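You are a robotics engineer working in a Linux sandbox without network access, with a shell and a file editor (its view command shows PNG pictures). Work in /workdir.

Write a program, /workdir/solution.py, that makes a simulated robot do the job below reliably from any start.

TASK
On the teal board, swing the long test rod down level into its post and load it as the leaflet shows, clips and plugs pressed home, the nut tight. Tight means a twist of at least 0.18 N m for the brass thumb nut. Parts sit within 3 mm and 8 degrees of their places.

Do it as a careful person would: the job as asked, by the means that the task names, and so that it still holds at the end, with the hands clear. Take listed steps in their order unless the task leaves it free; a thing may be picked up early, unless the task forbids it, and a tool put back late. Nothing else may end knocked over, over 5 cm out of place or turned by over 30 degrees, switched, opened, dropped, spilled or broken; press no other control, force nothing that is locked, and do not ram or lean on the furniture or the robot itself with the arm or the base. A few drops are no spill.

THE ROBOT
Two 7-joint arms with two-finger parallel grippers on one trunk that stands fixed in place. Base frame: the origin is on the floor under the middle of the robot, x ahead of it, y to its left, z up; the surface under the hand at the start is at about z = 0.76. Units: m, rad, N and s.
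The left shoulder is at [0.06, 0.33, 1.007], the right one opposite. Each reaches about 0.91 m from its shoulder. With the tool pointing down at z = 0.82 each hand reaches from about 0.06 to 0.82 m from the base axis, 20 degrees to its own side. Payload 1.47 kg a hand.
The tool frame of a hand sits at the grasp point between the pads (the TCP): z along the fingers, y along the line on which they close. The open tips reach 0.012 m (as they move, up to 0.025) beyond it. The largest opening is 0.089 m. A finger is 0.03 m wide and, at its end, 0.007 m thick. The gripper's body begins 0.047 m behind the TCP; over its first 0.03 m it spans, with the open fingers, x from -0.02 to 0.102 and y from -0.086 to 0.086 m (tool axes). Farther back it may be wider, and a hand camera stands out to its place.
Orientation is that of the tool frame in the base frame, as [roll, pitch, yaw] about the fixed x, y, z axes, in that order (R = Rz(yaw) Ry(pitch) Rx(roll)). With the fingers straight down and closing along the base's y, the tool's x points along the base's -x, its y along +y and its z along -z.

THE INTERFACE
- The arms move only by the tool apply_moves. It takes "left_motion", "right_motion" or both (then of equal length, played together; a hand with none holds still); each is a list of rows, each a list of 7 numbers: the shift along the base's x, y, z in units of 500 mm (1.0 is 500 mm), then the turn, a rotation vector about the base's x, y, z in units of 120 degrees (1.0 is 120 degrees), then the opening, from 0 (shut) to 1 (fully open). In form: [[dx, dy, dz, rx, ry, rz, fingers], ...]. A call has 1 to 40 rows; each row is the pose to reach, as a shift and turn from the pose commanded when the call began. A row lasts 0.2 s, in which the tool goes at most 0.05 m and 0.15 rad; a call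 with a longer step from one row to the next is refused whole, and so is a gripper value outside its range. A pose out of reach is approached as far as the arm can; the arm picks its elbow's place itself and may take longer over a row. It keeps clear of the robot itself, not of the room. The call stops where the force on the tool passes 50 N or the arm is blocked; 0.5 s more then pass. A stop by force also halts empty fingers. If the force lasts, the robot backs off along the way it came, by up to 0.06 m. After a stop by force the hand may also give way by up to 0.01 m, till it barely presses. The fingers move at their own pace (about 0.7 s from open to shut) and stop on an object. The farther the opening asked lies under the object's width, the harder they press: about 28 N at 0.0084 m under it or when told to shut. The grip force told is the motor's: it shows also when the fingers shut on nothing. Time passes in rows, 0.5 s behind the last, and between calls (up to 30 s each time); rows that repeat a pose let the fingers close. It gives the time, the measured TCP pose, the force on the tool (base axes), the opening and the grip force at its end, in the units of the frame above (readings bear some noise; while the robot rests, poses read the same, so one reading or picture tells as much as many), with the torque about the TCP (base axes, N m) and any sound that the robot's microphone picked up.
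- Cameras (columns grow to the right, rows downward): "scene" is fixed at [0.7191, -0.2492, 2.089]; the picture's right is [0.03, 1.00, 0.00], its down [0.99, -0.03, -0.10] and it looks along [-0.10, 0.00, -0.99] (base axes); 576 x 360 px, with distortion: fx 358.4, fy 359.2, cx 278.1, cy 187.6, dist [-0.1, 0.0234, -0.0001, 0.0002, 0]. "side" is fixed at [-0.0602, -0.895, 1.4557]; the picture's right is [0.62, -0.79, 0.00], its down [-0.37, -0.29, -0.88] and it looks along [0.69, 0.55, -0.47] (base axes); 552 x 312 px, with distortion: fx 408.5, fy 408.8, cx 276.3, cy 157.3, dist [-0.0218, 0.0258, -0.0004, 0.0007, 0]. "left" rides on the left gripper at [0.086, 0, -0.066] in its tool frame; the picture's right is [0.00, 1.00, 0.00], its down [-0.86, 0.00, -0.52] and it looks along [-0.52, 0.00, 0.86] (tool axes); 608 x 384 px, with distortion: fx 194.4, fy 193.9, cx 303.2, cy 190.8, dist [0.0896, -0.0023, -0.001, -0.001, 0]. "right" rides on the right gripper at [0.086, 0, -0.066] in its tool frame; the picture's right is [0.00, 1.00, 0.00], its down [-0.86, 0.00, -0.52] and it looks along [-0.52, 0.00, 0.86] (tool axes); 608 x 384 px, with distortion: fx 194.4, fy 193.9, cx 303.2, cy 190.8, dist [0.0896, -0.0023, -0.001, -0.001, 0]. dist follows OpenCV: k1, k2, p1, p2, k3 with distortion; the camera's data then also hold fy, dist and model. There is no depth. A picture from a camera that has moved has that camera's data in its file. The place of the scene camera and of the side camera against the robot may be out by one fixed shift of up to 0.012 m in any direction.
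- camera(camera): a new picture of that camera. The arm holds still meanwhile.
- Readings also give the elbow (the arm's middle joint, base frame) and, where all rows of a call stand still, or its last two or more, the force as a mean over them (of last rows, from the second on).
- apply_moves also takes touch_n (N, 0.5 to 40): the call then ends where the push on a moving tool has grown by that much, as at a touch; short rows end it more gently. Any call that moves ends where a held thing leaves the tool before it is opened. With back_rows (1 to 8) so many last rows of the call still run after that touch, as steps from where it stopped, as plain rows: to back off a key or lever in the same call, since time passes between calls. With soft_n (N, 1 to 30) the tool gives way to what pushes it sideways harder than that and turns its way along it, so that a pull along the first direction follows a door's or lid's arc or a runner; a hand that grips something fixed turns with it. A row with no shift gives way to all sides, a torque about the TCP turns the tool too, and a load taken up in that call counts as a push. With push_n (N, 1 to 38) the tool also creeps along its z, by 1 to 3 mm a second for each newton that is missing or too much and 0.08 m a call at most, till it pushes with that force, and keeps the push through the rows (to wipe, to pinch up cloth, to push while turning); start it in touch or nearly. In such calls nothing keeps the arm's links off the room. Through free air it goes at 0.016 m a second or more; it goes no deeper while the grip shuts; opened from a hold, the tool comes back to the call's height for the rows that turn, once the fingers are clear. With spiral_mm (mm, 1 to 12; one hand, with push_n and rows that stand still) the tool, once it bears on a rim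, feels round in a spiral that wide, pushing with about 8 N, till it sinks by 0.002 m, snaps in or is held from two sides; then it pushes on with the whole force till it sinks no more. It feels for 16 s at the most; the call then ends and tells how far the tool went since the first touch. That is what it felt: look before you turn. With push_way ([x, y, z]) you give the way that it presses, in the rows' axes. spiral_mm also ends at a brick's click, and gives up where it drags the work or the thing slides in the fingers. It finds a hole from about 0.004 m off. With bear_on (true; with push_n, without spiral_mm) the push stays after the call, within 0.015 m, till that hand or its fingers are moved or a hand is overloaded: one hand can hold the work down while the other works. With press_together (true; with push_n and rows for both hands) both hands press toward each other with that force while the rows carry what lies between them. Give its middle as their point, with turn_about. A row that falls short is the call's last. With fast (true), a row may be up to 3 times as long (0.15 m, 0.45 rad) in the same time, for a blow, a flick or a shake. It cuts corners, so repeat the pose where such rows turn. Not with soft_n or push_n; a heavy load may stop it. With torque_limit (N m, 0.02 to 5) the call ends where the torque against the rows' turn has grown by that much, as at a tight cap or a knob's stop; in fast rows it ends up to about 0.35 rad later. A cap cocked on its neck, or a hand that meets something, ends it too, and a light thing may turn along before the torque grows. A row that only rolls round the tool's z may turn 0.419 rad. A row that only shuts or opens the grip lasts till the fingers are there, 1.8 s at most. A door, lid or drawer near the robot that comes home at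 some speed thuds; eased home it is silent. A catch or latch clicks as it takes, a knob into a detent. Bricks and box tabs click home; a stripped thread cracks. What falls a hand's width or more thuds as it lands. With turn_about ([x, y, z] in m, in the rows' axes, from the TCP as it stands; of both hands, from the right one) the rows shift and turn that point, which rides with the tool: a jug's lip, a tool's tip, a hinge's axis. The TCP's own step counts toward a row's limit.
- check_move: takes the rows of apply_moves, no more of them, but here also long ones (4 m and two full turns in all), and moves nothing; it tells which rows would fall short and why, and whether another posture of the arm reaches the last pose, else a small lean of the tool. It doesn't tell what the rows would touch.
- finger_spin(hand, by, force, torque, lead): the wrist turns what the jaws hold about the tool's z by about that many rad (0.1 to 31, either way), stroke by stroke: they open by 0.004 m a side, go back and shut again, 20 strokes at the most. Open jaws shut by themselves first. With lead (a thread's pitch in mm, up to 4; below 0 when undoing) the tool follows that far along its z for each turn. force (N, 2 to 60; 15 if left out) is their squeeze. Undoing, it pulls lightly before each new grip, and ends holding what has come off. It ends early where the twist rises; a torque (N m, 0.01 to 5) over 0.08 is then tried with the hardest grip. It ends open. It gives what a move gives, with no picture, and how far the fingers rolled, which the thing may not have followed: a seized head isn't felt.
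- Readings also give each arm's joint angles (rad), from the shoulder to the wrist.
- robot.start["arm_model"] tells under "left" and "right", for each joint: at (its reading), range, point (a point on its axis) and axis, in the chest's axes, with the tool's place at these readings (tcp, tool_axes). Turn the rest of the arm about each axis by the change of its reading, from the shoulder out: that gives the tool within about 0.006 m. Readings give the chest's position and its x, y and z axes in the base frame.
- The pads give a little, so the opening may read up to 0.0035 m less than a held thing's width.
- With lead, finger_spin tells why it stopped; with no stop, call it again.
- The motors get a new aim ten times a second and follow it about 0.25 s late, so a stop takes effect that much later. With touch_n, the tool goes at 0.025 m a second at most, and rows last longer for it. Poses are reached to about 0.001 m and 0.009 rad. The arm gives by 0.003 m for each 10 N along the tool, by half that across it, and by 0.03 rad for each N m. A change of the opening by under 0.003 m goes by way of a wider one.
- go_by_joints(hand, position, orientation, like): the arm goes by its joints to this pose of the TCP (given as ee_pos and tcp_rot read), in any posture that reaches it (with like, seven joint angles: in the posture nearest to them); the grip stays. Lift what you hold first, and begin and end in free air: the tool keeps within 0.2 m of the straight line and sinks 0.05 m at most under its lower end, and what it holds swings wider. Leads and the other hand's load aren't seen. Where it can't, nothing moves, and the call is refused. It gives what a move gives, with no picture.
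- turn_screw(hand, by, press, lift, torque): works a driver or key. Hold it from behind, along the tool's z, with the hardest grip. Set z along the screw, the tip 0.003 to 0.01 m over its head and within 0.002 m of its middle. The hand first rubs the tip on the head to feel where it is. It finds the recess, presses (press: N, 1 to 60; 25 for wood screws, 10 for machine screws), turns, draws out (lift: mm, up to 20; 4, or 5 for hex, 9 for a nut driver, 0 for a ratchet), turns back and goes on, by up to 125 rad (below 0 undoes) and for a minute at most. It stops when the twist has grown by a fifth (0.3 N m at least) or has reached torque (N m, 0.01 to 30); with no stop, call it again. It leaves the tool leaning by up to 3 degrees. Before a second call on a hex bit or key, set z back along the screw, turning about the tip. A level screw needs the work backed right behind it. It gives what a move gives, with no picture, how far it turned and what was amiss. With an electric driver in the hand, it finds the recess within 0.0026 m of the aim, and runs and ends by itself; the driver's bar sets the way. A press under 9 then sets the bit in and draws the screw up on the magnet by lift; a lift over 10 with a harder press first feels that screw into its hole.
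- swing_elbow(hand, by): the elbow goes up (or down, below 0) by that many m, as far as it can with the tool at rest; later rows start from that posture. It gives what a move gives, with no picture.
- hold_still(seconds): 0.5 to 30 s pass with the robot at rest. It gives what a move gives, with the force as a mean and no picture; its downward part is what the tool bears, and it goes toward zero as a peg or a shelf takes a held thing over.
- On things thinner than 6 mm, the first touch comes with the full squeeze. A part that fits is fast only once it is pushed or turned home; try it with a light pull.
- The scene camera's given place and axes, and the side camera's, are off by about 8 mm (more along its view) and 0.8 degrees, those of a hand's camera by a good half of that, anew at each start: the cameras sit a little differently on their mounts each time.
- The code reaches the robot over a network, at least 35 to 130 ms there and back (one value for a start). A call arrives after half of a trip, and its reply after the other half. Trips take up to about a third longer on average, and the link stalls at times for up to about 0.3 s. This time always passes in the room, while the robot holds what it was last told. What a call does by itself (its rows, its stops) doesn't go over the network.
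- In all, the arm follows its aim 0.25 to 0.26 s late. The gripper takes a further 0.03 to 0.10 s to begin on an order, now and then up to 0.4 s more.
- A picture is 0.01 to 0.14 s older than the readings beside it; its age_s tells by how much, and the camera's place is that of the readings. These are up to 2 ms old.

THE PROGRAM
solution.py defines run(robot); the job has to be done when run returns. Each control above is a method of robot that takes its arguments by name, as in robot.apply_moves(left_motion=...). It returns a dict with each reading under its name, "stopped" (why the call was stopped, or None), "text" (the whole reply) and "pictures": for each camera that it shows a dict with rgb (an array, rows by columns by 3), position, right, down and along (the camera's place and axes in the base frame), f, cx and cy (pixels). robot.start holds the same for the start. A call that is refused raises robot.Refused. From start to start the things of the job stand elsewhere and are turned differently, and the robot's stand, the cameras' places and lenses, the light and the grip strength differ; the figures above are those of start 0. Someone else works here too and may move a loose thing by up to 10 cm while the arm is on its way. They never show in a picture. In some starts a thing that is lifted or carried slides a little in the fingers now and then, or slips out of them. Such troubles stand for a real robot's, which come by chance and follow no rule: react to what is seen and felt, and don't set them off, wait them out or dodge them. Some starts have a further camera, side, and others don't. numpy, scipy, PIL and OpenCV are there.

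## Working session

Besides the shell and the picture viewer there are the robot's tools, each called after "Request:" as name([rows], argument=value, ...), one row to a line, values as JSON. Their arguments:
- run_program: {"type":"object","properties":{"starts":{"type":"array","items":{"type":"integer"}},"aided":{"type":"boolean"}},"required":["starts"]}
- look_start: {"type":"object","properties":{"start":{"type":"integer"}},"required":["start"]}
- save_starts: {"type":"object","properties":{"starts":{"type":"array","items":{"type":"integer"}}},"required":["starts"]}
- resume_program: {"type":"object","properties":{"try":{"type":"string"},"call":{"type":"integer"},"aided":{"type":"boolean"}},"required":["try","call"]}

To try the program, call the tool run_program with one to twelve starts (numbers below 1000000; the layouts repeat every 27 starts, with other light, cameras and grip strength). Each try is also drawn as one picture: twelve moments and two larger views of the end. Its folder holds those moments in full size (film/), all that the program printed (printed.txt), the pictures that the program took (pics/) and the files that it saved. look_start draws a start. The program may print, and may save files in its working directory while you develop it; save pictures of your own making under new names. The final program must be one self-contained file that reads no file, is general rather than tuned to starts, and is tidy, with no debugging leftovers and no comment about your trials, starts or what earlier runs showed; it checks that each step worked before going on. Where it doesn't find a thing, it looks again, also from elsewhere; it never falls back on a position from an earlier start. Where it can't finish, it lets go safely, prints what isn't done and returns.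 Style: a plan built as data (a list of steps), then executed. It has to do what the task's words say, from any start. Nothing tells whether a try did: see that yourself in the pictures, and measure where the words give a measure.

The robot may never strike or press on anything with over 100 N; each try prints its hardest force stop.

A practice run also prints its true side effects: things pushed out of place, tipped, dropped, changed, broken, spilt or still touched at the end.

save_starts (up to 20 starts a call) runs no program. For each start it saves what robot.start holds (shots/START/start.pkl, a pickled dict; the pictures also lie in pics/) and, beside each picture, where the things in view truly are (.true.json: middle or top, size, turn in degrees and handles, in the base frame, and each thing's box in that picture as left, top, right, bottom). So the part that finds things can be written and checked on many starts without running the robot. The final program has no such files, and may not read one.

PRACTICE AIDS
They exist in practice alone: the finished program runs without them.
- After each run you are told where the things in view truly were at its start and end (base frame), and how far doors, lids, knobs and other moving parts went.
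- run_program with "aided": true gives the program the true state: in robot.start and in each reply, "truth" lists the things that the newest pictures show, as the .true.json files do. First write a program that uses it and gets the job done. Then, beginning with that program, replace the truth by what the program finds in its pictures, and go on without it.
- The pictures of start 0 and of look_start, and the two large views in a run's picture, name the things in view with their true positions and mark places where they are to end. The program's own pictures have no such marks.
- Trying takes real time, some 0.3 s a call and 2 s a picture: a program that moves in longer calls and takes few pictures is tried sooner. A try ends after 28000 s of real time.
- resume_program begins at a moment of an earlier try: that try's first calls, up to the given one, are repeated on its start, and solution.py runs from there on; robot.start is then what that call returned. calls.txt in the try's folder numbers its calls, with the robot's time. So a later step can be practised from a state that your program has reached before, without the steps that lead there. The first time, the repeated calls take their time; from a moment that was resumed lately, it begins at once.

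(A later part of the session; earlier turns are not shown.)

```bash
cd /workdir; cat dev/s7_eyes.py
```

```text
# ---------------------------------------------------------------- finding the board

BOARD_FACE = Shape([block((280, 660), (0, 0), (771.7, 772))], spacing=5)


def planar(T, x):
    return nudged(T, np.array([x[0], x[1], 0, 0, 0, x[2]]))


def spot_board(pictures):
    """The board's rough pose: the rectangle that holds most of the teal that the pictures show. None if there is too little."""
    cell, best = 0.005, (0.0, None)
    u, v = np.meshgrid(np.arange(-80, 81) * cell, np.arange(-150, 151) * cell, indexing="ij")
    for yaw in range(-20, 21, 2):
        frame = pose([0.55, 0, 0]) @ turn(Z, yaw)
        ground = apply(frame, np.stack([u, v, np.full(u.shape, BOARD_TOP)], -1))
        teal = np.zeros(u.shape, np.float32)
        for picture in pictures:
            at = picture.project(ground)
            teal = np.maximum(teal, sample(TEAL(picture), at) * picture.inside(at))
        inside, around = (cv2.boxFilter(teal, -1, (133 + rim, 57 + rim), normalize=False, borderType=cv2.BORDER_CONSTANT)
                          for rim in (0, 8))
        score = (2 * inside - around) / (133 * 57)
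        i = np.unravel_index(np.argmax(score), score.shape)
        best = max(best, (score[i], frame @ pose([u[i], v[i], 0])), key=lambda item: item[0])
    if best[0] < 0.3:
        return None
    x = align([(p, BOARD_FACE) for p in pictures], lambda x, i: inverse(pictures[i].camera) @ planar(best[1], x),
              [0.02, 0.02, 0.05], (8, 5, 3), TEAL)
    return planar(best[1], x)


def spot_leaflet(pictures, board):
    """The leaflet's pose in the board's frame, from the grey plate printed in its corner. None if that isn't seen."""
    shifts = np.arange(-48, 49, 3) * MM
    poses = np.array([planar(LEAFLET, x) for x in itertools.product(shifts, shifts, np.radians(np.arange(-12, 13, 2)))])
    inwards = PRINT.points.mean(0) - PRINT.points[::2]
    inwards = unit(inwards - PRINT.tangents[::2] * (inwards * PRINT.tangents[::2]).sum(1, keepdims=True)) * 3.5 * MM
    contrast, count = np.zeros(len(poses)), np.full(len(poses), 20.0)
    for picture in pictures:
        local = np.float32(inverse(picture.camera) @ board @ poses)
        dark, light = (np.float32(PRINT.points[::2] + s * inwards) @ local[:, :3, :3].swapaxes(1, 2) + local[:, None, :3, 3]
                       for s in (1, -1))
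        at, beside, shade = picture.pixels(dark), picture.pixels(light), np.log(colours(picture)[2] + 0.05)
        seen = (dark[..., 2] > 0.05) & (sample(depths(picture), at) > 0.1)
        contrast += (np.clip(sample(shade, beside) - sample(shade, at), -0.5, 0.5) * seen).sum(1)
        count += seen.sum(1)
    best = poses[np.argmax(contrast / count)]
    if (contrast / count).max() < 0.2:
        return None
    views = [(p, PRINT) for p in pictures if apply(inverse(p.camera) @ board @ best, PRINT.points)[:, 2].min() > 0.05]
    return planar(best, align(views, lambda x, i: inverse(views[i][0].camera) @ board @ planar(best, x),
                              [0.005, 0.005, 0.05], (3, 2, 1.5)))


# ---------------------------------------------------------------- looking at the bench

OVERVIEWS = [("right", (-90, -90), (-0.15, 0.2), -90), ("right", (-30, -290), (0.1, -0.1), -180),
             ("right", (100, -260), (0.0, -0.45), -270), ("left", (-90, 130), (-0.15, -0.2), 90),
             ("left", (-20, 300), (0.1, 0.1), 180), ("left", (130, 130), (-0.1, 0.4), 270)]
OTHER_VIEWS = [("right", (0, -380), (-0.3, 0.0), -90), ("right", (135, -170), (0.0, -0.9), -270),
               ("right", (-40, -60), (-0.5, 0.0), -60), ("left", (40, 400), (-0.3, 0.0), 90),
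               ("left", (150, -40), (0.0, 0.9), 270), ("left", (20, 100), (-0.5, 0.0), 60),
               ("left", (100, 290), (-0.2, -0.2), 130)]


def around(point):
    return point + np.random.default_rng(0).normal(0, 0.005, (100, 3))


class Bench:
    """The arms, their cameras, and what is known of the things on the table."""

    def __init__(self, robot):
        self.robot = robot
        self.arms = self.left, self.right = [Arm(robot, side, self.obstacles) for side in ("left", "right")]
        self.mounts = {arm: CAMERA_MOUNT for arm in self.arms}
        self.board = None
        self.easel = LEAFLET @ EASEL_AT_MOST
        self.rod_angle = ROD_RAISED
        self.places = {}

    def other(self, arm):
        return self.left if arm is self.right else self.right

    def rod(self, angle):
        return self.board @ PIVOT @ turn(X, angle)

    def boxes(self, without=None):
        """Boxes round all that stands still, leaving out one part or the rod."""
        solids = [self.board @ np.concatenate([MOTOR, ROOM, [self.easel], BOARD.cores[0], PEGS])]
        solids += [[arm.chain.column for arm in self.arms]]
        solids += [] if without is ROD_END else [self.rod(self.rod_angle) @ np.array(ROD_BOXES)]
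        return np.concatenate(solids + [T @ part.solids for part, T in self.places.items() if part is not without])

    def obstacles(self, arm):
        return np.concatenate([self.boxes(), self.other(arm).body()])

    def furnish(self, picture, subject=None):
        picture.furnish(np.concatenate([picture.hand, self.boxes(subject)]), [(BOARD, self.board), (RISER_LEG, self.board)])

    def picture(self, arm, subject=None):
        """A picture from a hand's camera. The tool's place is the mean of the two readings that tell it."""
        data = self.robot.camera(camera=arm.side)["pictures"][arm.side]
        told = pose(data["position"], axes_from(data["along"], np.array(data["down"]))) @ inverse(CAMERA_MOUNT)
        tool = nudged(told, offset(told, arm.tool) / 2)
        picture = Picture(data, tool, lambda: self.mounts[arm])
        picture.arm, picture.hand = arm, tool @ hand_boxes(arm.opening)[:11]
        if self.board is None:
            picture.furnish(picture.hand, [])
        else:
            self.furnish(picture, subject)
        return picture

    def park(self, arm):
        if not arm.parked:
            arm.travel(arm.home, rest=0)

    def viewpoints(self, arms, subject, target, distance, rating):
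        """(arm, tool pose) pairs from which a camera has a free view of a point, the best first.

        rating(yaws, ways) gives the cost of each hand yaw with its way from the point to the camera.
        """
        leans, slants, ranges = (-30, -15, 0, 15, 30, 50, 70), (4, 16, 30), (1, 1.25, 1.6, 2.1)
        grid = np.array(list(itertools.product(range(0, 360, 20), leans, slants, ranges)))
        tools = np.array([attitude(yaw, lean) for yaw, lean in grid[:, :2]])
        cameras, off = tools @ CAMERA_MOUNT, np.radians(grid[:, 2:3])
        ways = cameras[:, :3, 1] * np.sin(off) - cameras[:, :3, 2] * np.cos(off)
        eyes = target + ways * distance * grid[:, 3:]
        tools[:, :3, 3] = eyes - cameras[:, :3, 3]
        base = rating(grid[:, 0], ways) + 3 * (grid[:, 3] - 1) + (grid[:, 1] / 60) ** 2 + (grid[:, 2] / 45) ** 2
        boxes, walls, queue = self.boxes(), self.boxes(subject), []
        rim = target + 0.016 * np.array([X, -X, Y, -Y, 0.3 * Z]) + 0.004 * Z
        covered = hidden(rim, rim[-1] + MM * Z, walls)
        for i in np.argsort(base):
            while queue and queue[0][0] < base[i]:
                yield queue.pop(0)[1:]
            cost = base[i] + 6 * (hidden(rim, eyes[i], walls) & ~covered).mean()
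            if cost > base[i] + 3 or gaps(tools[i] @ hand_boxes(FULL_OPENING), boxes, 0.02).min() < 1.2 * MARGIN:
                continue
            for arm in arms:
                q = arm.chain.posture(tools[i])
                if q is not None and gaps(arm.chain.link_boxes(q), boxes).min() > 1.2 * MARGIN:
                    effort = 0.25 * np.abs(q - arm.joints).max() + 3 * max(0.0, 0.3 - arm.chain.slack(q))
                    effort += np.linalg.norm(target[:2] - arm.chain.points[0, :2]) + 0.3 * (not self.other(arm).parked)
                    queue = sorted(queue + [(cost + effort, arm, tools[i])], key=lambda item: item[0])
        yield from (item[1:] for item in queue)

    def look(self, subject, target, distance, rating, arms=None):
        """A picture of a point from the best viewpoint that a hand can get to."""
        for arm, tool in itertools.islice(self.viewpoints(arms or self.arms, subject, target, distance, rating), 6):
            try:
                self.park(self.other(arm))
                arm.prepare(FULL_OPENING)
                arm.travel(tool)
            except Trouble:
                continue
            return self.picture(arm, subject)
        raise Trouble("no camera could be brought to a view")

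    def overviews(self, views, subject=None):
        """Wide pictures, each given as (hand, point on the board in mm, slant of the view, yaw of the hand)."""
        pictures = []
        for side, point, slant, yaw in views:
            def rating(yaws, ways):
                return 12 * (1 - ways @ unit([*slant, 1])) + 4 * (1 - np.cos(np.radians(yaws - yaw)))
            target = apply(self.board, [point[0] * MM, point[1] * MM, BOARD_TOP])
            with contextlib.suppress(Trouble):
                pictures.append(self.look(subject, target, 0.28, rating, [getattr(self, side)]))
        return pictures

    def calibrate(self, pictures):
        """Fit the board's pose and both camera mounts to the board's edges in the pictures."""
        for shape, reaches, layer in [(BOARD_FACE, (10, 6, 4, 3), TEAL), (BOARD, (3, 2, 1.5, 1.5), None)]:
            board, known = self.board, {arm: offset(CAMERA_MOUNT, self.mounts[arm]) for arm in self.arms}

            def mount(x, arm):
                return nudged(CAMERA_MOUNT, known[arm] + (x[3:9] if arm is self.left else x[9:]))

            x = align([(p, shape) for p in pictures],
                      lambda x, i: inverse(pictures[i].carrier @ mount(x, pictures[i].arm)) @ planar(board, x),
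                      [0.01, 0.01, 0.03] + ([0.008] * 3 + [0.012] * 3) * 2, reaches, layer)
            self.board, self.mounts = planar(board, x), {arm: mount(x, arm) for arm in self.arms}

    def survey(self):
        """Find the board, set the cameras right by it, and see roughly where everything lies."""
        self.board, self.mounts = None, {arm: CAMERA_MOUNT for arm in self.arms}
        first = [self.picture(arm) for arm in self.arms]
        self.board = spot_board(first)
        if self.board is None:
            self.board = spot_board(first + [Picture(self.robot.camera(camera="scene")["pictures"]["scene"])])
        if self.board is None:
            for arm in self.arms:
                arm.straight(shifted(arm.tool, 0.04 * (Z + arm.sign * Y)), rest=2)
            raise Trouble("the teal board is not in view")
        self.places = {POST: self.board @ POST_IN_HOLDER}
        pictures = self.overviews(OVERVIEWS)
        if len(pictures) < 4:
            raise Trouble("the board could not be seen from enough sides")
        self.calibrate(first + pictures)
        self.places = {POST: self.board @ POST_IN_HOLDER}
        for picture in pictures:
            picture.furnish(picture.hand, [])
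        leaflet = spot_leaflet([p for p in pictures if p.arm is self.left], self.board)
        self.easel = self.easel if leaflet is None else leaflet @ EASEL
        for picture in pictures:
            self.furnish(picture)
        for part in (LEVEL, MEDIUM, SMALL, NUT, PLUG, LARGE, SADDLE):
            guess = self.likeliest(pictures, part, None, [])
            if guess is not None:
                self.places[part] = guess

    def spots(self, pictures, part, near=None, misses=()):
        """Where on the table, or within some 15 cm of a point, the pictures hint at a part."""
        area = TABLE_AREA
        if near is not None:
            centre = apply(inverse(self.board), near)
            area = [np.clip(c, low, high) + np.array([-0.15, 0.15]) for c, (low, high) in zip(centre, area)]
        taken = [apply(T, other.middle) for other, T in self.places.items() if other is not part]
        return likely_spots(pictures, part, self.board, area, taken + list(misses))

    def possible(self, part, T):
        """Whether a part in this pose rests on something and lies inside nothing."""
        solids, fixed = T @ part.solids, self.board @ np.r_[MOTOR, ROOM, [self.easel, SLAB, PLATE]]
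        return gaps(solids, fixed).min() > -0.009 and gaps(solids, self.boxes(part)).min() < 0.006

    def likeliest(self, pictures, part, near, tried):
        """The pose that wide pictures suggest for a part, away from the points tried; or None."""
        for _ in range(4):
            spots = self.spots(pictures, part, near, tried)
            if len(spots) == 0:
                break
            guess = search(pictures, part, self.board, spots)[0]
            tried.append(apply(guess, part.middle))
            if self.possible(part, guess):
                return guess
        return None

    def leads(self, part):
        """Poses worth a close look: the last known one, then what ever wider searches turn up."""
        searches, misses = [(OVERVIEWS, None), (OTHER_VIEWS, None)], []
        if part in self.places:
            yield self.places[part]
            near = apply(self.places[part], part.middle)
            x, y, _ = apply(inverse(self.board), near) / MM
            side, sign = ("left", 1) if near[1] > 0 else ("right", -1)
            searches.insert(0, ([(side, (x, y), (-0.3, 0), 90 * sign), (side, (x, y), (0, 0.4 * sign), 240 * sign)], near))
        for views, near in searches:
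            pictures = self.overviews(views, part)
            for _ in range(2 if near is not None else 3):
                guess = self.likeliest(pictures, part, near, misses)
                if guess is not None and max(shown(picture, part, guess) for picture in pictures) > 0.45:
                    yield guess

    def inspect(self, part, guess):
        """A part's exact pose, from two close pictures of the place where it is thought to be. None if it isn't there."""
        for _ in range(2):
            self.places[part], middle = guess, apply(guess, part.middle)
            first = self.look(part, middle, 0.13, lambda yaws, ways: 8 * (ways[:, 2] - 0.85) ** 2)
            guess = best_fit([first], part, self.board, around(middle), guess)
            if shown(first, part, guess) < 0.75:
                guess = best_fit([first], part, self.board, np.r_[self.spots([first], part, middle), around(middle)], guess)
            if shown(first, part, guess) < 0.55:
                return None
            if np.linalg.norm(apply(guess, part.middle) - middle) < 0.03:
                break
        self.places[part], middle = guess, apply(guess, part.middle)
        edge_on = guess[:3, 2] * (part is NUT and abs(guess[2, 2]) < 0.8)

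        def rating(yaws, ways):
            like_first = np.maximum(0, ways @ unit(first.eye - middle) - 0.55)
            return 8 * (ways[:, 2] - 0.7) ** 2 + 6 * like_first + 10 * np.abs(ways @ edge_on)
        pictures = [first, self.look(part, middle, 0.13, rating)]
        T = best_fit(pictures, part, self.board, around(middle), guess)
        clear = [shown(picture, part, T) for picture in pictures]
        if min(clear) < (0.5 if part.colour else 0.68) or np.mean(clear) < 0.7 or not self.possible(part, T):
            return None
        return label_on_top(pictures, part, T) if part in WEIGHTS else T

    def find(self, part):
        for guess in self.leads(part):
            with contextlib.suppress(Trouble):
                T = self.inspect(part, guess)
                if T is not None:
                    self.places[part] = T
                    return T
        self.places.pop(part, None)
        raise Trouble(f"the {part.name} is nowhere to be seen")

    def measure_rod(self, picture):
        """The rod's angle, from its free end in a picture."""
        angles = np.arange(-2, 60, 0.1)
        poses = np.array([self.rod(angle) for angle in angles])
        best = np.argmax(match([picture], ROD_END, poses, 0.8 * MM)[0])
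        return angles[best] if shown(picture, ROD_END, poses[best]) > 0.6 else None
```

View /workdir/runs/040_start260/film.png

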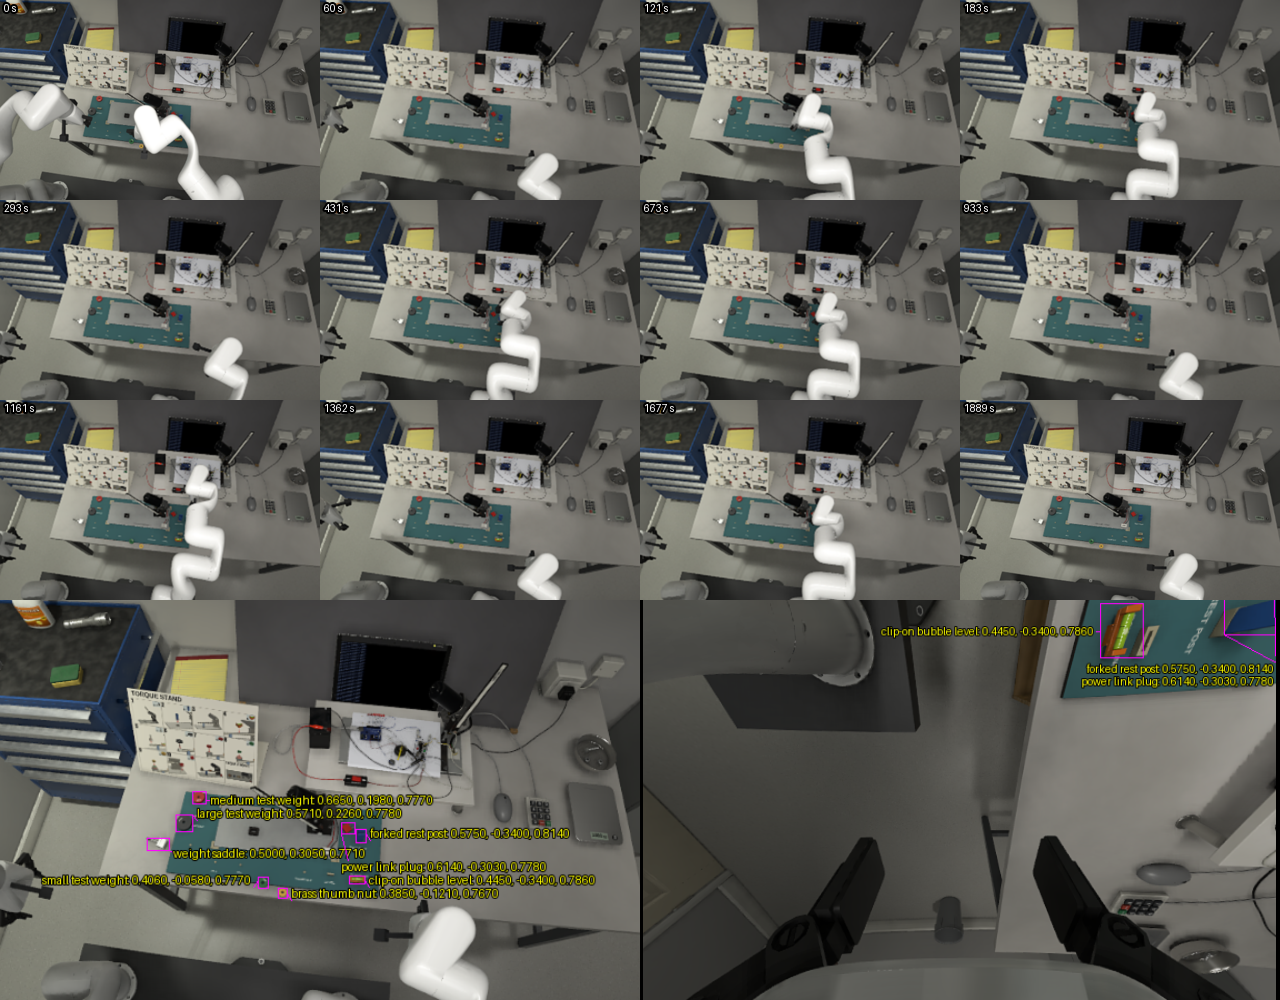

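```bash
cd /workdir; tail -45 runs/040_start257/calls.txt | cut -c1-220; ls runs/040_start257/pics | tail -24; grep -n "def rod_grips" -A28 dev/s8_grasp.py; grep -n "^def choose" -A45 dev/s8_grasp.py
```

```text
74 182.4 s camera
75 188.3 s apply_moves
76 191.3 s apply_moves
77 191.3 s camera
78 198.1 s apply_moves
79 198.2 s camera
80 203.5 s apply_moves
81 205.3 s apply_moves
82 209.6 s apply_moves
83 210.9 s apply_moves
84 212.3 s apply_moves
85 213.6 s apply_moves
86 215.0 s apply_moves
87 218.1 s apply_moves
88 219.5 s apply_moves
89 220.8 s apply_moves
90 222.2 s apply_moves
91 223.6 s apply_moves
92 224.9 s apply_moves
93 230.5 s apply_moves
94 231.9 s apply_moves
95 234.4 s apply_moves
96 236.3 s apply_moves
97 240.5 s apply_moves
98 240.6 s camera
99 243.1 s apply_moves
100 243.1 s camera
101 245.6 s apply_moves
102 245.7 s camera
103 247.9 s apply_moves
104 248.0 s camera
105 250.2 s apply_moves
106 250.2 s camera
107 252.5 s apply_moves
108 252.5 s camera
109 254.8 s apply_moves
110 254.8 s camera
111 257.3 s apply_moves
112 257.3 s camera
113 259.5 s apply_moves
114 259.5 s camera
115 261.6 s apply_moves
116 261.6 s camera
117 268.7 s apply_moves
118 269.8 s swing_elbow
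098_left.json
098_left.png
100_left.json
100_left.png
122_right.json
122_right.png
125_right.json
125_right.png
127_right.json
127_right.png
129_right.json
129_right.png
131_right.json
131_right.png
133_right.json
133_right.png
135_right.json
135_right.png
138_right.json
138_right.png
140_right.json
140_right.png
142_right.json
142_right.png
112:def rod_grips(angle):
113-    """Tool poses in the rod's frame that keep clear of its cross pins, each with the angle down to which it can be held."""
114-    def grip(along, yaw, lean):
115-        back = tip_reach(ROD_WIDTH) + 0.008 * abs(np.sin(np.radians(lean)))
116-        return pose([0, along * MM, -0.006]) @ attitude(yaw, lean) @ pose([0, 0, -back])
117-    leans = range(-54, 55, 18) if angle > 2 * OVER_POST else ()
118-    square = [(grip(241, yaw, 0), 0) for yaw in (-90, 90)]
119-    return square + [(grip(207, yaw, lean), OVER_POST) for yaw in (-90, 90) for lean in leans]
120-
121-
122-def lean_cost(rise):
123-    """The cost of a tool's lean, from the upward part of its z axis."""
124-    return (np.degrees(np.arccos(np.clip(-rise, -1, 1))) / 45) ** 2
125-
126-
127-def crowding(tools, width, boxes, ways, play=FINGER_PLAY, hit=np.inf):
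128-    """For each tool pose, the cost of what stands near the hand as it comes in along the ways; over `hit` if it hits."""
129-    tools = np.reshape(tools, (-1, 4, 4))
130-    shut, wide = hand_boxes(width), hand_boxes(width + 2 * play)
131-    spare = np.full((len(tools), len(shut)), 0.02)
132-    for hand, back in [(shut, 0.0), (wide, 0.0), (wide, 0.02), (wide, 0.05)]:
133-        live = spare.min(1) > 0
134-        moved = tools[live].copy()
135-        moved[:, :3, 3] += back * (np.broadcast_to(ways, (len(tools), 3)))[live]
136-        spare[live] = np.minimum(spare[live], room(moved[:, None] @ hand, boxes, 0.013) - ROOM_WANTED)
137-        spare[~live] -= 0.003
138-    cost = np.clip(1 - spare[:, 2:].min(1) / 0.008, 0, 1) + 0.3 * np.clip(1 - spare[:, :2].min(1) / 0.002, 0, 1)
139-    return np.where(spare.min(1) > 0, cost, hit - spare.min(1) / MM)
140-
348:def choose(arms, options, width, boxes, play=FINGER_PLAY):
349-    """Of options (cost, tool poses to pass through), the one that suits an arm best: (arm, tool poses)."""
350-    best = (np.inf, None, None)
351-    for cost, tools in sorted(options, key=lambda option: option[0]):
352-        if cost >= best[0]:
353-            break
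354-        tools = np.array(tools)
355-        cost += crowding(tools, width, boxes, -tools[:, :3, 2], play).max()
356-        for arm in arms if cost < best[0] else ():
357-            total = cost + max(strain(arm, T, -T[:3, 2], boxes) for T in tools)
358-            total += 0.5 * np.linalg.norm(tools[0, :2, 3] - arm.chain.points[0, :2]) + 0.3 * arm.parked
359-            if total < best[0] and (np.abs(np.diff([arm.chain.posture(T) for T in tools], axis=0)) < 0.8).all():
360-                best = (total, arm, tools)
361-    if best[1] is None:
362-        raise Trouble("no arm can get there")
363-    return best[1:]
```

```bash
cd /workdir; ls runs/040_start260/pics | grep png | head -30 | tr '\n' ' '; head -50 runs/040_start260/calls.txt | cut -c1-60 | tr '\n' ';'; ls runs/040_start257/pics | grep png | tr '\n' ' '; cat dev/mont.py | head -20; cat dev/fake.py | head -60; cat runs/040_start260/pics/$(ls runs/040_start260/pics | grep json | sed -n 12p)
```

```text
000_left.png 000_right.png 000_scene.png 000_side.png 001_left.png 002_right.png 007_right.png 010_right.png 012_right.png 019_left.png 021_left.png 024_left.png 030_right.png 033_right.png 037_right.png 040_right.png 042_right.png 046_right.png 049_right.png 053_right.png 057_right.png 060_right.png 062_right.png 067_left.png 070_left.png 072_left.png 078_right.png 081_right.png 083_right.png 086_right.png 1 0.1 s camera;2 0.1 s camera;3 3.8 s apply_moves;4 5.1 s swing_elbow;5 9.0 s apply_moves;6 9.0 s camera;7 13.4 s apply_moves;8 13.5 s camera;9 17.4 s apply_moves;10 17.5 s camera;11 22.6 s apply_moves;12 23.7 s apply_moves;13 25.1 s swing_elbow;14 29.6 s apply_moves;15 29.6 s camera;16 34.2 s apply_moves;17 34.3 s camera;18 38.8 s apply_moves;19 38.9 s camera;20 60.4 s apply_moves;21 62.3 s apply_moves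;22 66.2 s apply_moves;23 66.2 s camera;24 72.9 s apply_moves;25 73.0 s camera;26 79.3 s apply_moves;27 80.9 s apply_moves;28 80.9 s camera;29 86.3 s apply_moves;30 86.4 s camera;31 90.5 s apply_moves;32 90.5 s camera;33 97.2 s apply_moves;34 100.5 s apply_moves;35 100.6 s camera;36 104.7 s apply_moves;37 104.8 s camera;38 111.0 s apply_moves;39 113.9 s apply_moves;40 114.0 s camera;41 120.7 s apply_moves;42 122.6 s apply_moves;43 122.7 s camera;44 127.1 s apply_moves;45 127.1 s camera;46 131.0 s apply_moves;47 131.0 s camera;48 136.0 s apply_moves;49 137.3 s apply_moves;50 141.4 s apply_moves;000_left.png 000_right.png 000_scene.png 000_side.png 001_left.png 002_right.png 009_right.png 012_right.png 014_right.png 021_left.png 023_left.png 026_left.png 032_right.png 035_right.png 043_left.png 055_left.png 059_left.png 072_left.png 078_left.png 082_left.png 085_left.png 088_left.png 092_left.png 094_left.png 098_left.png 100_left.png 122_right.png 125_right.png 127_right.png 129_right.png 131_right.png 133_right.png 135_right.png 138_right.png 140_right.png 142_right.png import pickle, cv2, numpy as np
def load(f): return pickle.load(open(f,'rb'))
def bgr(pic): return np.ascontiguousarray(pic['rgb'][...,::-1])
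def grid(ims,cols):
    h=max(i.shape[0] for i in ims); w=max(i.shape[1] for i in ims)
    ims=[cv2.copyMakeBorder(i,0,h-i.shape[0]+2,0,w-i.shape[1]+2,cv2.BORDER_CONSTANT) for i in ims]
    while len(ims)%cols: ims.append(np.zeros_like(ims[0]))
    return np.vstack([np.hstack(ims[i:i+cols]) for i in range(0,len(ims),cols)])
def proj(pic,P):
    Rc=np.array([pic['right'],pic['down'],pic['along']])
    Q=(np.atleast_2d(P)-pic['position'])@Rc.T
    return cv2.projectPoints(Q,np.zeros(3),np.zeros(3),np.array([[pic['f'],0,pic['cx']],[0,pic['fy'],pic['cy']],[0,0,1]]),pic['dist'])[0].reshape(-1,2)
def label(im,n):
    im=np.ascontiguousarray(im); cv2.putText(im,str(n),(5,16),0,.55,(0,255,255),1); return im
"""Kinematic stand-in for the robot, for dry runs of plans."""
import pickle, json, glob, numpy as np, sys
class Fake:
    class Refused(Exception): pass
    def __init__(s, S, n):
        s.S = S; s.start = pickle.load(open(f'/workdir/shots/{n}/start.pkl', 'rb'))
        T = {}
        for f in glob.glob(f'/workdir/shots/{n}/pics/*.true.json'):
            for t in json.load(open(f))['things']: T[t['name']] = t
        s.start['truth'] = list(T.values()); s.state = dict(s.start); s.n = 0
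        s.ch = {k: S.Chain(s.start, k) for k in ('left', 'right')}
    def apply_moves(s, left_motion=None, right_motion=None, **kw):
        S = s.S; s.state = dict(s.state); s.n += 1
        for side, rows in (('left', left_motion), ('right', right_motion)):
            if not rows: continue
            assert len(rows) <= 40
            T0 = S.pose(s.state[side + '_ee_pos'], S.Rotation.from_euler('xyz', s.state[side + '_tcp_rot']).as_matrix())
            q = np.array(s.state[side + '_joint angles']); P = T0
            for r in rows:
                T = S.nudged(T0, np.array(r[:6]) * np.repeat([.5, np.radians(120)], 3))
                d, a = S.apart(P, T); assert d <= .05 and a <= 8.6, (d, a)
                q2 = s.ch[side].solve(T, q * [1, 1, .8, 1, 1, 1, 1], upright=.5)
                if q2 is None: print('   fake: short', np.round(q, 2)); break
                q = q2; P = T
            s.state[side + '_ee_pos'] = P[:3, 3]; s.state[side + '_tcp_rot'] = S.Rotation.from_matrix(P[:3, :3]).as_euler('xyz')
            s.state[side + '_joint angles'] = q; s.state[side + '_opening'] = rows[-1][6] * .089; s.state['text'] = ''
        return s.state
    def camera(s, camera):
        S = s.S; r = dict(s.state); pic = dict(s.start['pictures'][camera])
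        if camera in s.ch:
            C = S.pose(r[camera + '_ee_pos'], S.Rotation.from_euler('xyz', r[camera + '_tcp_rot']).as_matrix()) @ S.CAMERA_MOUNT
            pic.update(position=C[:3, 3], right=C[:3, 0], down=C[:3, 1], along=C[:3, 2]); pic['rgb'] = pic['rgb'] * 0
        return {'pictures': {camera: pic}, 'truth': r['truth']}
    def finger_spin(s, **kw): return s.state
{"position": [0.6487, 0.1684, 1.0202], "right": [0.9842, 0.1766, -0.002], "down": [0.1522, -0.8423, 0.5171], "along": [0.0895, -0.5093, -0.856], "f": 194.4, "cx": 303.2, "cy": 190.8, "fy": 193.9, "dist": [0.0896, -0.0023, -0.001, -0.001, 0], "model": "radial", "age_s": 0.043}
```

```bash
cd /workdir; cat dev/s6_find.py
```

```text
# ---------------------------------------------------------------- finding parts in pictures

SIDES = np.array([turn(axis, angle)[:3, :3] for axis, angle in ((X, 0), (X, 90), (Y, 90), (X, 180))])
TABLE_AREA = (-0.18, 0.33), (-0.52, 0.54)


@per_picture
def depths(picture):
    """For each pixel, how far the camera can see (along its axis) before one of the blockers."""
    rows, columns = np.array(picture.rgb.shape[:2]) // 4
    rays = picture.rays(np.dstack(np.meshgrid(np.arange(columns), np.arange(rows))) * 4 + 1.5)
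    far = np.concatenate([open_share(picture.eye + some, picture.eye, picture.blockers) for some in np.array_split(rays, 12)])
    far *= rays @ picture.camera[:3, 2]
    far = cv2.resize(np.float32(far).reshape(rows, columns), picture.rgb.shape[1::-1], interpolation=cv2.INTER_NEAREST)
    return cv2.copyMakeBorder(far[2:-2, 2:-2], 2, 2, 2, 2, cv2.BORDER_CONSTANT, value=0)


def gradients(image):
    return (cv2.Sobel(image, cv2.CV_32F, 1 - i, i, scale=1 / 8) for i in (0, 1))


@per_picture
def strange_edges(picture):
    """The sharp edges that nothing known explains, as strength times (cos, sin) of twice their direction."""
    gx, gy = gradients(picture.tones)
    doubled = np.dstack([(gx * gx - gy * gy).sum(2), 2 * (gx * gy).sum(2)])
    power = np.hypot(doubled[..., 0], doubled[..., 1]) + 1e-6
    slope = np.sqrt(power)
    noise = 1.5 * np.median(slope)
    strength = ramp(slope, noise, noise + 5) * ramp(slope / cv2.dilate(slope, np.ones((3, 3))), 0.55, 0.9)
    blurred = np.sqrt(sum((g * g).sum(2) for g in gradients(cv2.GaussianBlur(picture.tones, (0, 0), 2))))
    strength *= ramp(blurred / slope, 0.85, 0.65)
    for shape, T in picture.known:
        _, at, normals, _ = contour(picture, shape, T)
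        distance = np.linalg.norm(picture.eye - T[:3, 3] - shape.points.mean(0))
        along = normals[:, ::-1] * [1, -1] * 0.6 * shape.spacing * picture.focal[0] / distance
        cv2.polylines(strength, np.int32(np.round(np.stack([at - along, at + along], 1))), False, 0, 2)
    return doubled * (strength / power)[..., None]


@per_picture
def edge_field(picture, blur):
    field = cv2.GaussianBlur(strange_edges(picture), (0, 0), blur) * (1.5 * blur)
    return field / np.maximum(np.hypot(field[..., :1], field[..., 1:]), 1)


@per_picture
def clutter(picture):
    """A layer that is high at strange edges of things darker or lighter than what lies around them."""
    brightness = colours(picture)[2]
    around = cv2.medianBlur(np.uint8(np.clip(brightness, 0, 2) * 120), 31) / np.float32(120)
    unlike = cv2.dilate(ramp(np.abs(np.log((brightness + 0.03) / (around + 0.03))), 0.15, 0.4), np.ones((3, 3)))
    return np.hypot(*np.moveaxis(strange_edges(picture), -1, 0)) * unlike * (depths(picture) > 0.08)


@functools.lru_cache(None)
def outlines(part, count=96):
    """Directions all round a part, and for each so many of its visible edge points, their steps and silhouette flags."""
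    k = np.arange(500) + 0.5
    z = 1 - k / 250
    directions = np.c_[np.sqrt(1 - z * z) * np.cos(2.4 * k), np.sqrt(1 - z * z) * np.sin(2.4 * k), z]
    table = []
    for direction in directions:
        points, tangents, out, rim = part.shape.outline(part.middle + 0.17 * direction)
        steps = tangents * np.sign((np.cross(tangents, direction) * out).sum(1, keepdims=True))
        picks = np.int32((np.arange(count) + 0.5) * len(points) / count)
        table.append(np.c_[points, steps * part.shape.spacing * len(points) / count, rim][picks])
    return np.float32(directions), np.float32(table)


def support(picture, edges, local, blur, colour=None):
    """For each camera-frame pose with its table of edges: the length (pixels) that the picture bears out, and that in view."""
    turned = np.float32(local[:, :3, :3].swapaxes(1, 2))
    points, steps, rim = edges[..., :3] @ turned + np.float32(local[:, None, :3, 3]), edges[..., 3:6] @ turned, edges[..., 6]
    at, depth = picture.pixels(points), np.maximum(points[..., 2], 1e-3)
    ny, nx = (s * (steps[..., i] - points[..., i] / depth * steps[..., 2]) / depth * picture.focal[i]
              for i, s in ((0, 1), (1, -1)))
    length = np.hypot(nx, ny) + 1e-6
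    nx, ny = nx / length, ny / length
    length *= (sample(depths(picture), at) > depth - 0.004) * (0.6 + 0.4 * rim)
    field = sample(edge_field(picture, blur), at)
    found = field[..., 0] * (nx * nx - ny * ny) + field[..., 1] * 2 * nx * ny
    if colour:
        paint, reach = cv2.GaussianBlur(colour(picture), (0, 0), 0.7 * blur), np.stack([nx, ny], -1) * (1 + blur)
        found = 0.6 * found + 0.8 * rim * (sample(paint, at - reach) - sample(paint, at + reach))
    return (found * length).sum(1), length.sum(1)


def match(pictures, part, poses, tolerance, stride=1):
    """How well the pictures show a part in each of these poses: a score, and the share of its edges that they bear out."""
    directions, table = outlines(part)
    found, length = np.zeros(len(poses)), np.zeros(len(poses))
    for picture in pictures:
        local = inverse(picture.camera) @ poses
        middles = local[:, :3, :3] @ part.middle + local[:, :3, 3]
        seen = np.nonzero(picture.inside(picture.pixels(middles), -20) & (middles[:, 2] > 0.02))[0]
        if len(seen):
            blur = max(1.0, round(tolerance * picture.focal[0] / np.median(middles[seen, 2]) * 2) / 2)
            for some in np.array_split(seen, len(seen) // 1500 + 1):
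                facing = np.argmax(np.float32(-middles[some, None] @ local[some, :3, :3])[:, 0] @ directions.T, 1)
                got = support(picture, table[facing, ::stride], local[some], min(blur, 6.0), part.colour)
                found[some] += got[0] * stride
                length[some] += got[1] * stride
    return found - 0.25 * length, found / (length + 20)


def ground(board, points):
    """The height of the table, the board or the stand's plate under each point."""
    x, y = np.moveaxis(apply(inverse(board), points)[..., :2], -1, 0)
    return TABLE + 0.012 * ((abs(x) < 0.14) & (abs(y) < 0.33)) + 0.006 * ((abs(x - 0.035) < 0.075) & (abs(y) < 0.195))


def stirred(part, poses, twists):
    """Poses of a part, moved by twists[:, :3] and turned about its middle by twists[:, 3:]."""
    out = np.tile(np.eye(4), (len(twists), 1, 1))
    out[:, :3, :3] = Rotation.from_rotvec(twists[:, 3:]).as_matrix() @ poses[..., :3, :3]
    out[:, :3, 3] = poses[..., :3, 3] + twists[:, :3] + (poses[..., :3, :3] - out[:, :3, :3]) @ part.middle
    return out


def resting(part, board, poses):
    """Poses of a part, raised or lowered till it touches the ground."""
    out = poses.copy()
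    for some in np.array_split(out, len(out) // 2000 + 1):
        hull = part.shape.hull[::len(part.shape.hull) // 60] @ some[:, :3, :3].swapaxes(1, 2) + some[:, None, :3, 3]
        some[:, 2, 3] += (ground(board, hull) - hull[..., 2]).max(1)
    return out


def likely_spots(pictures, part, board, area, taken):
    """The points in an area of the board's frame where the pictures show most of a part's colour, or of strange edges."""
    cell = 0.004
    x, y = np.meshgrid(*(np.arange(*span, cell) for span in area))
    points = apply(board, np.dstack([x, y, 0 * x]))
    points[..., 2] = ground(board, points) + 0.011
    votes, views = np.zeros(x.shape), np.full(x.shape, 0.3)
    for picture in pictures:
        local = apply(inverse(picture.camera), points)
        at, depth = picture.pixels(local), np.maximum(local[..., 2], 1e-3)
        weight = (sample(depths(picture), at) > depth) * (depth > 0.02) * np.minimum(1, 0.3 / depth) ** 2
        shown = weight * sample(cv2.blur((part.colour or clutter)(picture), (3, 3)), at)
        shown, weight = (cv2.GaussianBlur(layer, (0, 0), 0.007 / cell) for layer in (shown, weight))
        votes += np.sqrt(shown * weight)
        views += weight
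    heat = (votes / views) ** 2
    for middle in taken:
        heat[np.linalg.norm((points - middle) * [1, 1, 0.5], axis=2) < 0.023] = 0
    warm = heat > max(0.002, (0.3 if part.colour else 0.05) * heat.max())
    return points[warm][np.argsort(-heat[warm])][:1000]


def distinct(part, poses, scores, count, size):
    """The best poses, no two of them alike within about this size (m)."""
    order = np.argsort(-scores)[:30 * count]
    length = poses[order, :3, 0] * (not part.is_round)
    marks = np.c_[poses[order, :3, :3] @ part.middle + poses[order, :3, 3], 0.015 * poses[order, :3, 2],
                  0.008 * (length[:, :, None] * length[:, None]).reshape(-1, 9)]
    kept = []
    while len(order) and len(kept) < count:
        kept.append(order[0])
        far = np.linalg.norm(marks - marks[0], axis=1) > size
        order, marks = order[far], marks[far]
    return poses[kept]


def climb(pictures, part, poses, vary):
    """The few best poses that ever finer random trials reach from these; vary(poses, twists) makes the trials."""
    rng = np.random.default_rng(0)
    for tolerance, keep, trials in ((3.0, 60, 60), (2.2, 24, 100), (1.4, 10, 200), (0.9, 6, 0)):
        scores = match(pictures, part, poses, tolerance * MM, 2 if tolerance > 2 else 1)[0]
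        poses = distinct(part, poses, scores, keep, 0.003 + tolerance * MM)
        if trials:
            poses = np.repeat(poses, trials, 0)
            sizes = tolerance * MM * rng.choice([0, 0.4, 1], (len(poses), 1), p=[0.05, 0.45, 0.5])
            poses = vary(poses, rng.normal(size=(len(poses), 6)) * sizes * [1, 1, 1, 50, 50, 50])
    return poses


def search(pictures, part, board, spots):
    """The poses in which a part may lie on the ground near the spots, the likeliest first."""
    rng = np.random.default_rng(0)
    count = np.clip(60 * len(spots), 8000, 20000 if part.colour else 60000)
    yaws = Rotation.from_euler("z", rng.uniform(0, 2 * np.pi, (count, 1))).as_matrix()
    poses = np.tile(np.eye(4), (count, 1, 1))
    poses[:, :3, :3] = yaws @ SIDES[rng.choice(4, count, p=[0.4, 0.35, 0.2, 0.05])]
    poses[:, :3, 3] = np.resize(spots, (count, 3)) - poses[:, :3, :3] @ part.middle
    leans = rng.normal(size=(count, 3)) * rng.choice([0, 0.45], (count, 1), p=[0.6, 0.4])

    def vary(poses, twists):
        twists[::2, 3:5] = 0
        return resting(part, board, stirred(part, poses, twists))
    poses = stirred(part, poses, np.c_[rng.normal(0, 0.003, (count, 3)), leans])
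    return climb(pictures, part, resting(part, board, poses), vary)


def sharpen(pictures, part, T, spread=(0.002,) * 3 + (0.1,) * 3, axes=np.eye(3)):
    """A part's pose, fitted closely to the edges in the pictures; spread: how free it is along and about the axes."""
    def moved(x):
        return nudged(T @ pose(part.middle), np.r_[axes @ x[:3], axes @ x[3:]]) @ pose(-part.middle)
    views = [(picture, part.shape) for picture in pictures]
    return moved(align(views, lambda x, i: inverse(pictures[i].camera) @ moved(x), spread, (3, 2, 1.5, 1.5)))


def flattened(pictures, part, board, T):
    """The pose in which a part lies flat on the ground, if T is nearly that; else None."""
    k = 2 if part.is_round else np.argmax(np.abs(T[2, :3]))
    lean = np.cross(T[:3, k] * np.sign(T[2, k]), Z)
    flat = resting(part, board, stirred(part, T, np.r_[0, 0, 0, lean][None]))[0]
    if np.linalg.norm(lean) > 0.13 or part.differ(flat, T)[0] > 0.004:
        return None
    return sharpen(pictures, part, flat, (0.002, 0.002, 1e-6, 1e-6, 1e-6, 0.1))


def in_seat(pictures, part, board, heights):
    """The pose of a part that stands squarely over its seat, at whichever of these heights the pictures show best."""
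    poses = np.array([shifted(board @ part.seat, height * Z) for height in heights])
    T = poses[np.argmax(match(pictures, part, poses, 0.8 * MM)[0])]
    close = sharpen(pictures, part, T, (0.0005, 0.0005) + (1e-6,) * 4)
    return close if part.differ(close, T)[0] < 0.002 else T


def best_fit(pictures, part, board, spots, guess):
    """The pose of a part, on the ground near the spots or anywhere near the guess, that close pictures show best."""
    twists = np.random.default_rng(0).normal(size=(3000, 6)) * np.linspace(0, 1, 3000)[:, None] * ([0.007] * 3 + [0.25] * 3)
    poses = list(climb(pictures, part, stirred(part, guess, twists), functools.partial(stirred, part))[:1])
    poses += list(search(pictures, part, board, spots)[:3]) if len(spots) else []
    poses = [sharpen(pictures, part, T) for T in poses]
    best = poses[np.argmax(match(pictures, part, np.array(poses), 0.6 * MM)[0])]
    poses.append(sharpen(pictures, part, part.overturned(best)))
    flat = [T for T in (flattened(pictures, part, board, T) for T in poses) if T is not None]
    if np.linalg.norm((best - board @ part.seat)[:2] @ np.r_[part.middle, 1]) < 0.01:
        flat.append(in_seat(pictures, part, board, np.arange(0, part.entry, 0.5 * MM)))
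    scores = match(pictures, part, np.array(flat + poses), 0.6 * MM)[0]
    scores[:len(flat)] *= 1.12
    sunk = (resting(part, board, np.array(flat + poses)) - np.array(flat + poses))[:, 2, 3] > 0.004
    return (flat + poses)[np.argmax(scores - 0.4 * np.abs(scores) * sunk)]


def label_on_top(pictures, part, T):
    """A weight's pose, turned over if need be so that its top is the face with the white print."""
    radius, height = part.shape.hull[:, [0, 2]].max(0)
    angles, radii = np.meshgrid(np.radians(np.arange(0, 360, 3)), np.arange(0.0055, radius - 0.0012, 0.0005))
    ring = np.dstack([radii * np.cos(angles), radii * np.sin(angles), np.full(radii.shape, height)])
    prints = []
    for S, picture in itertools.product((T, part.overturned(T)), pictures):
        points = apply(S, ring)
        if unit(picture.eye - points[0, 0]) @ S[:3, 2] > 0.35 and picture.sees(points.reshape(-1, 3)).mean() > 0.9:
            strokes = ndimage.white_tophat(np.log(sample(picture.rgb.min(2), picture.project(points)) + 10), (13, 1))
            prints.append((ndimage.uniform_filter(strokes, (6, 12), mode="wrap").max(), S))
    contrast, S = max(prints, key=lambda found: found[0], default=(1.0, T if T[2, 2] > 0 else part.overturned(T)))
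    return S if contrast > 0.25 else part.overturned(S)


def fit_in_hand(picture, part, expected):
    """The pose of a part that may have slid between the pads since it had the expected one.

    One picture hardly tells depth, so the part is taken to sink the way it hangs, or else to slide across the view.
    """
    pads, middle = picture.carrier[:3, 1], apply(expected, part.middle)
    across = unit(np.cross(pads, middle - picture.eye))
    slide, most = (unit(Z - pads * pads[2]), 0.003) if abs(across[2]) > 0.3 else (across, 0.015)
    axes = np.column_stack([slide, pads, np.cross(slide, pads)])

    def merit(poses, tolerance):
        middles = poses[:, :3] @ np.r_[part.middle, 1]
        odds = 1 - np.sqrt(np.linalg.norm(middles - middle, axis=1))
        return match([picture], part, poses, tolerance)[0] * np.linalg.norm(middles - picture.eye, axis=1) * odds
    poses = np.array([shifted(expected, slide * s) for s in np.arange(-0.015, most, 0.5 * MM)])
    starts = [expected, *distinct(part, poses, merit(poses, 0.8 * MM), 3, 0.003)]
    poses = np.array([sharpen([picture], part, T, (0.002,) + (1e-6,) * 5, axes) for T in starts])
    return poses[np.argmax(merit(poses, 0.6 * MM))]


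def shown(picture, part, T):
    """How clearly a picture shows a part in a pose: about 1 if it is plainly there, under 0.5 if it isn't."""
    return match([picture], part, T[None], 0.8 * MM)[1][0] / (0.72 if part.colour else 0.41)
```

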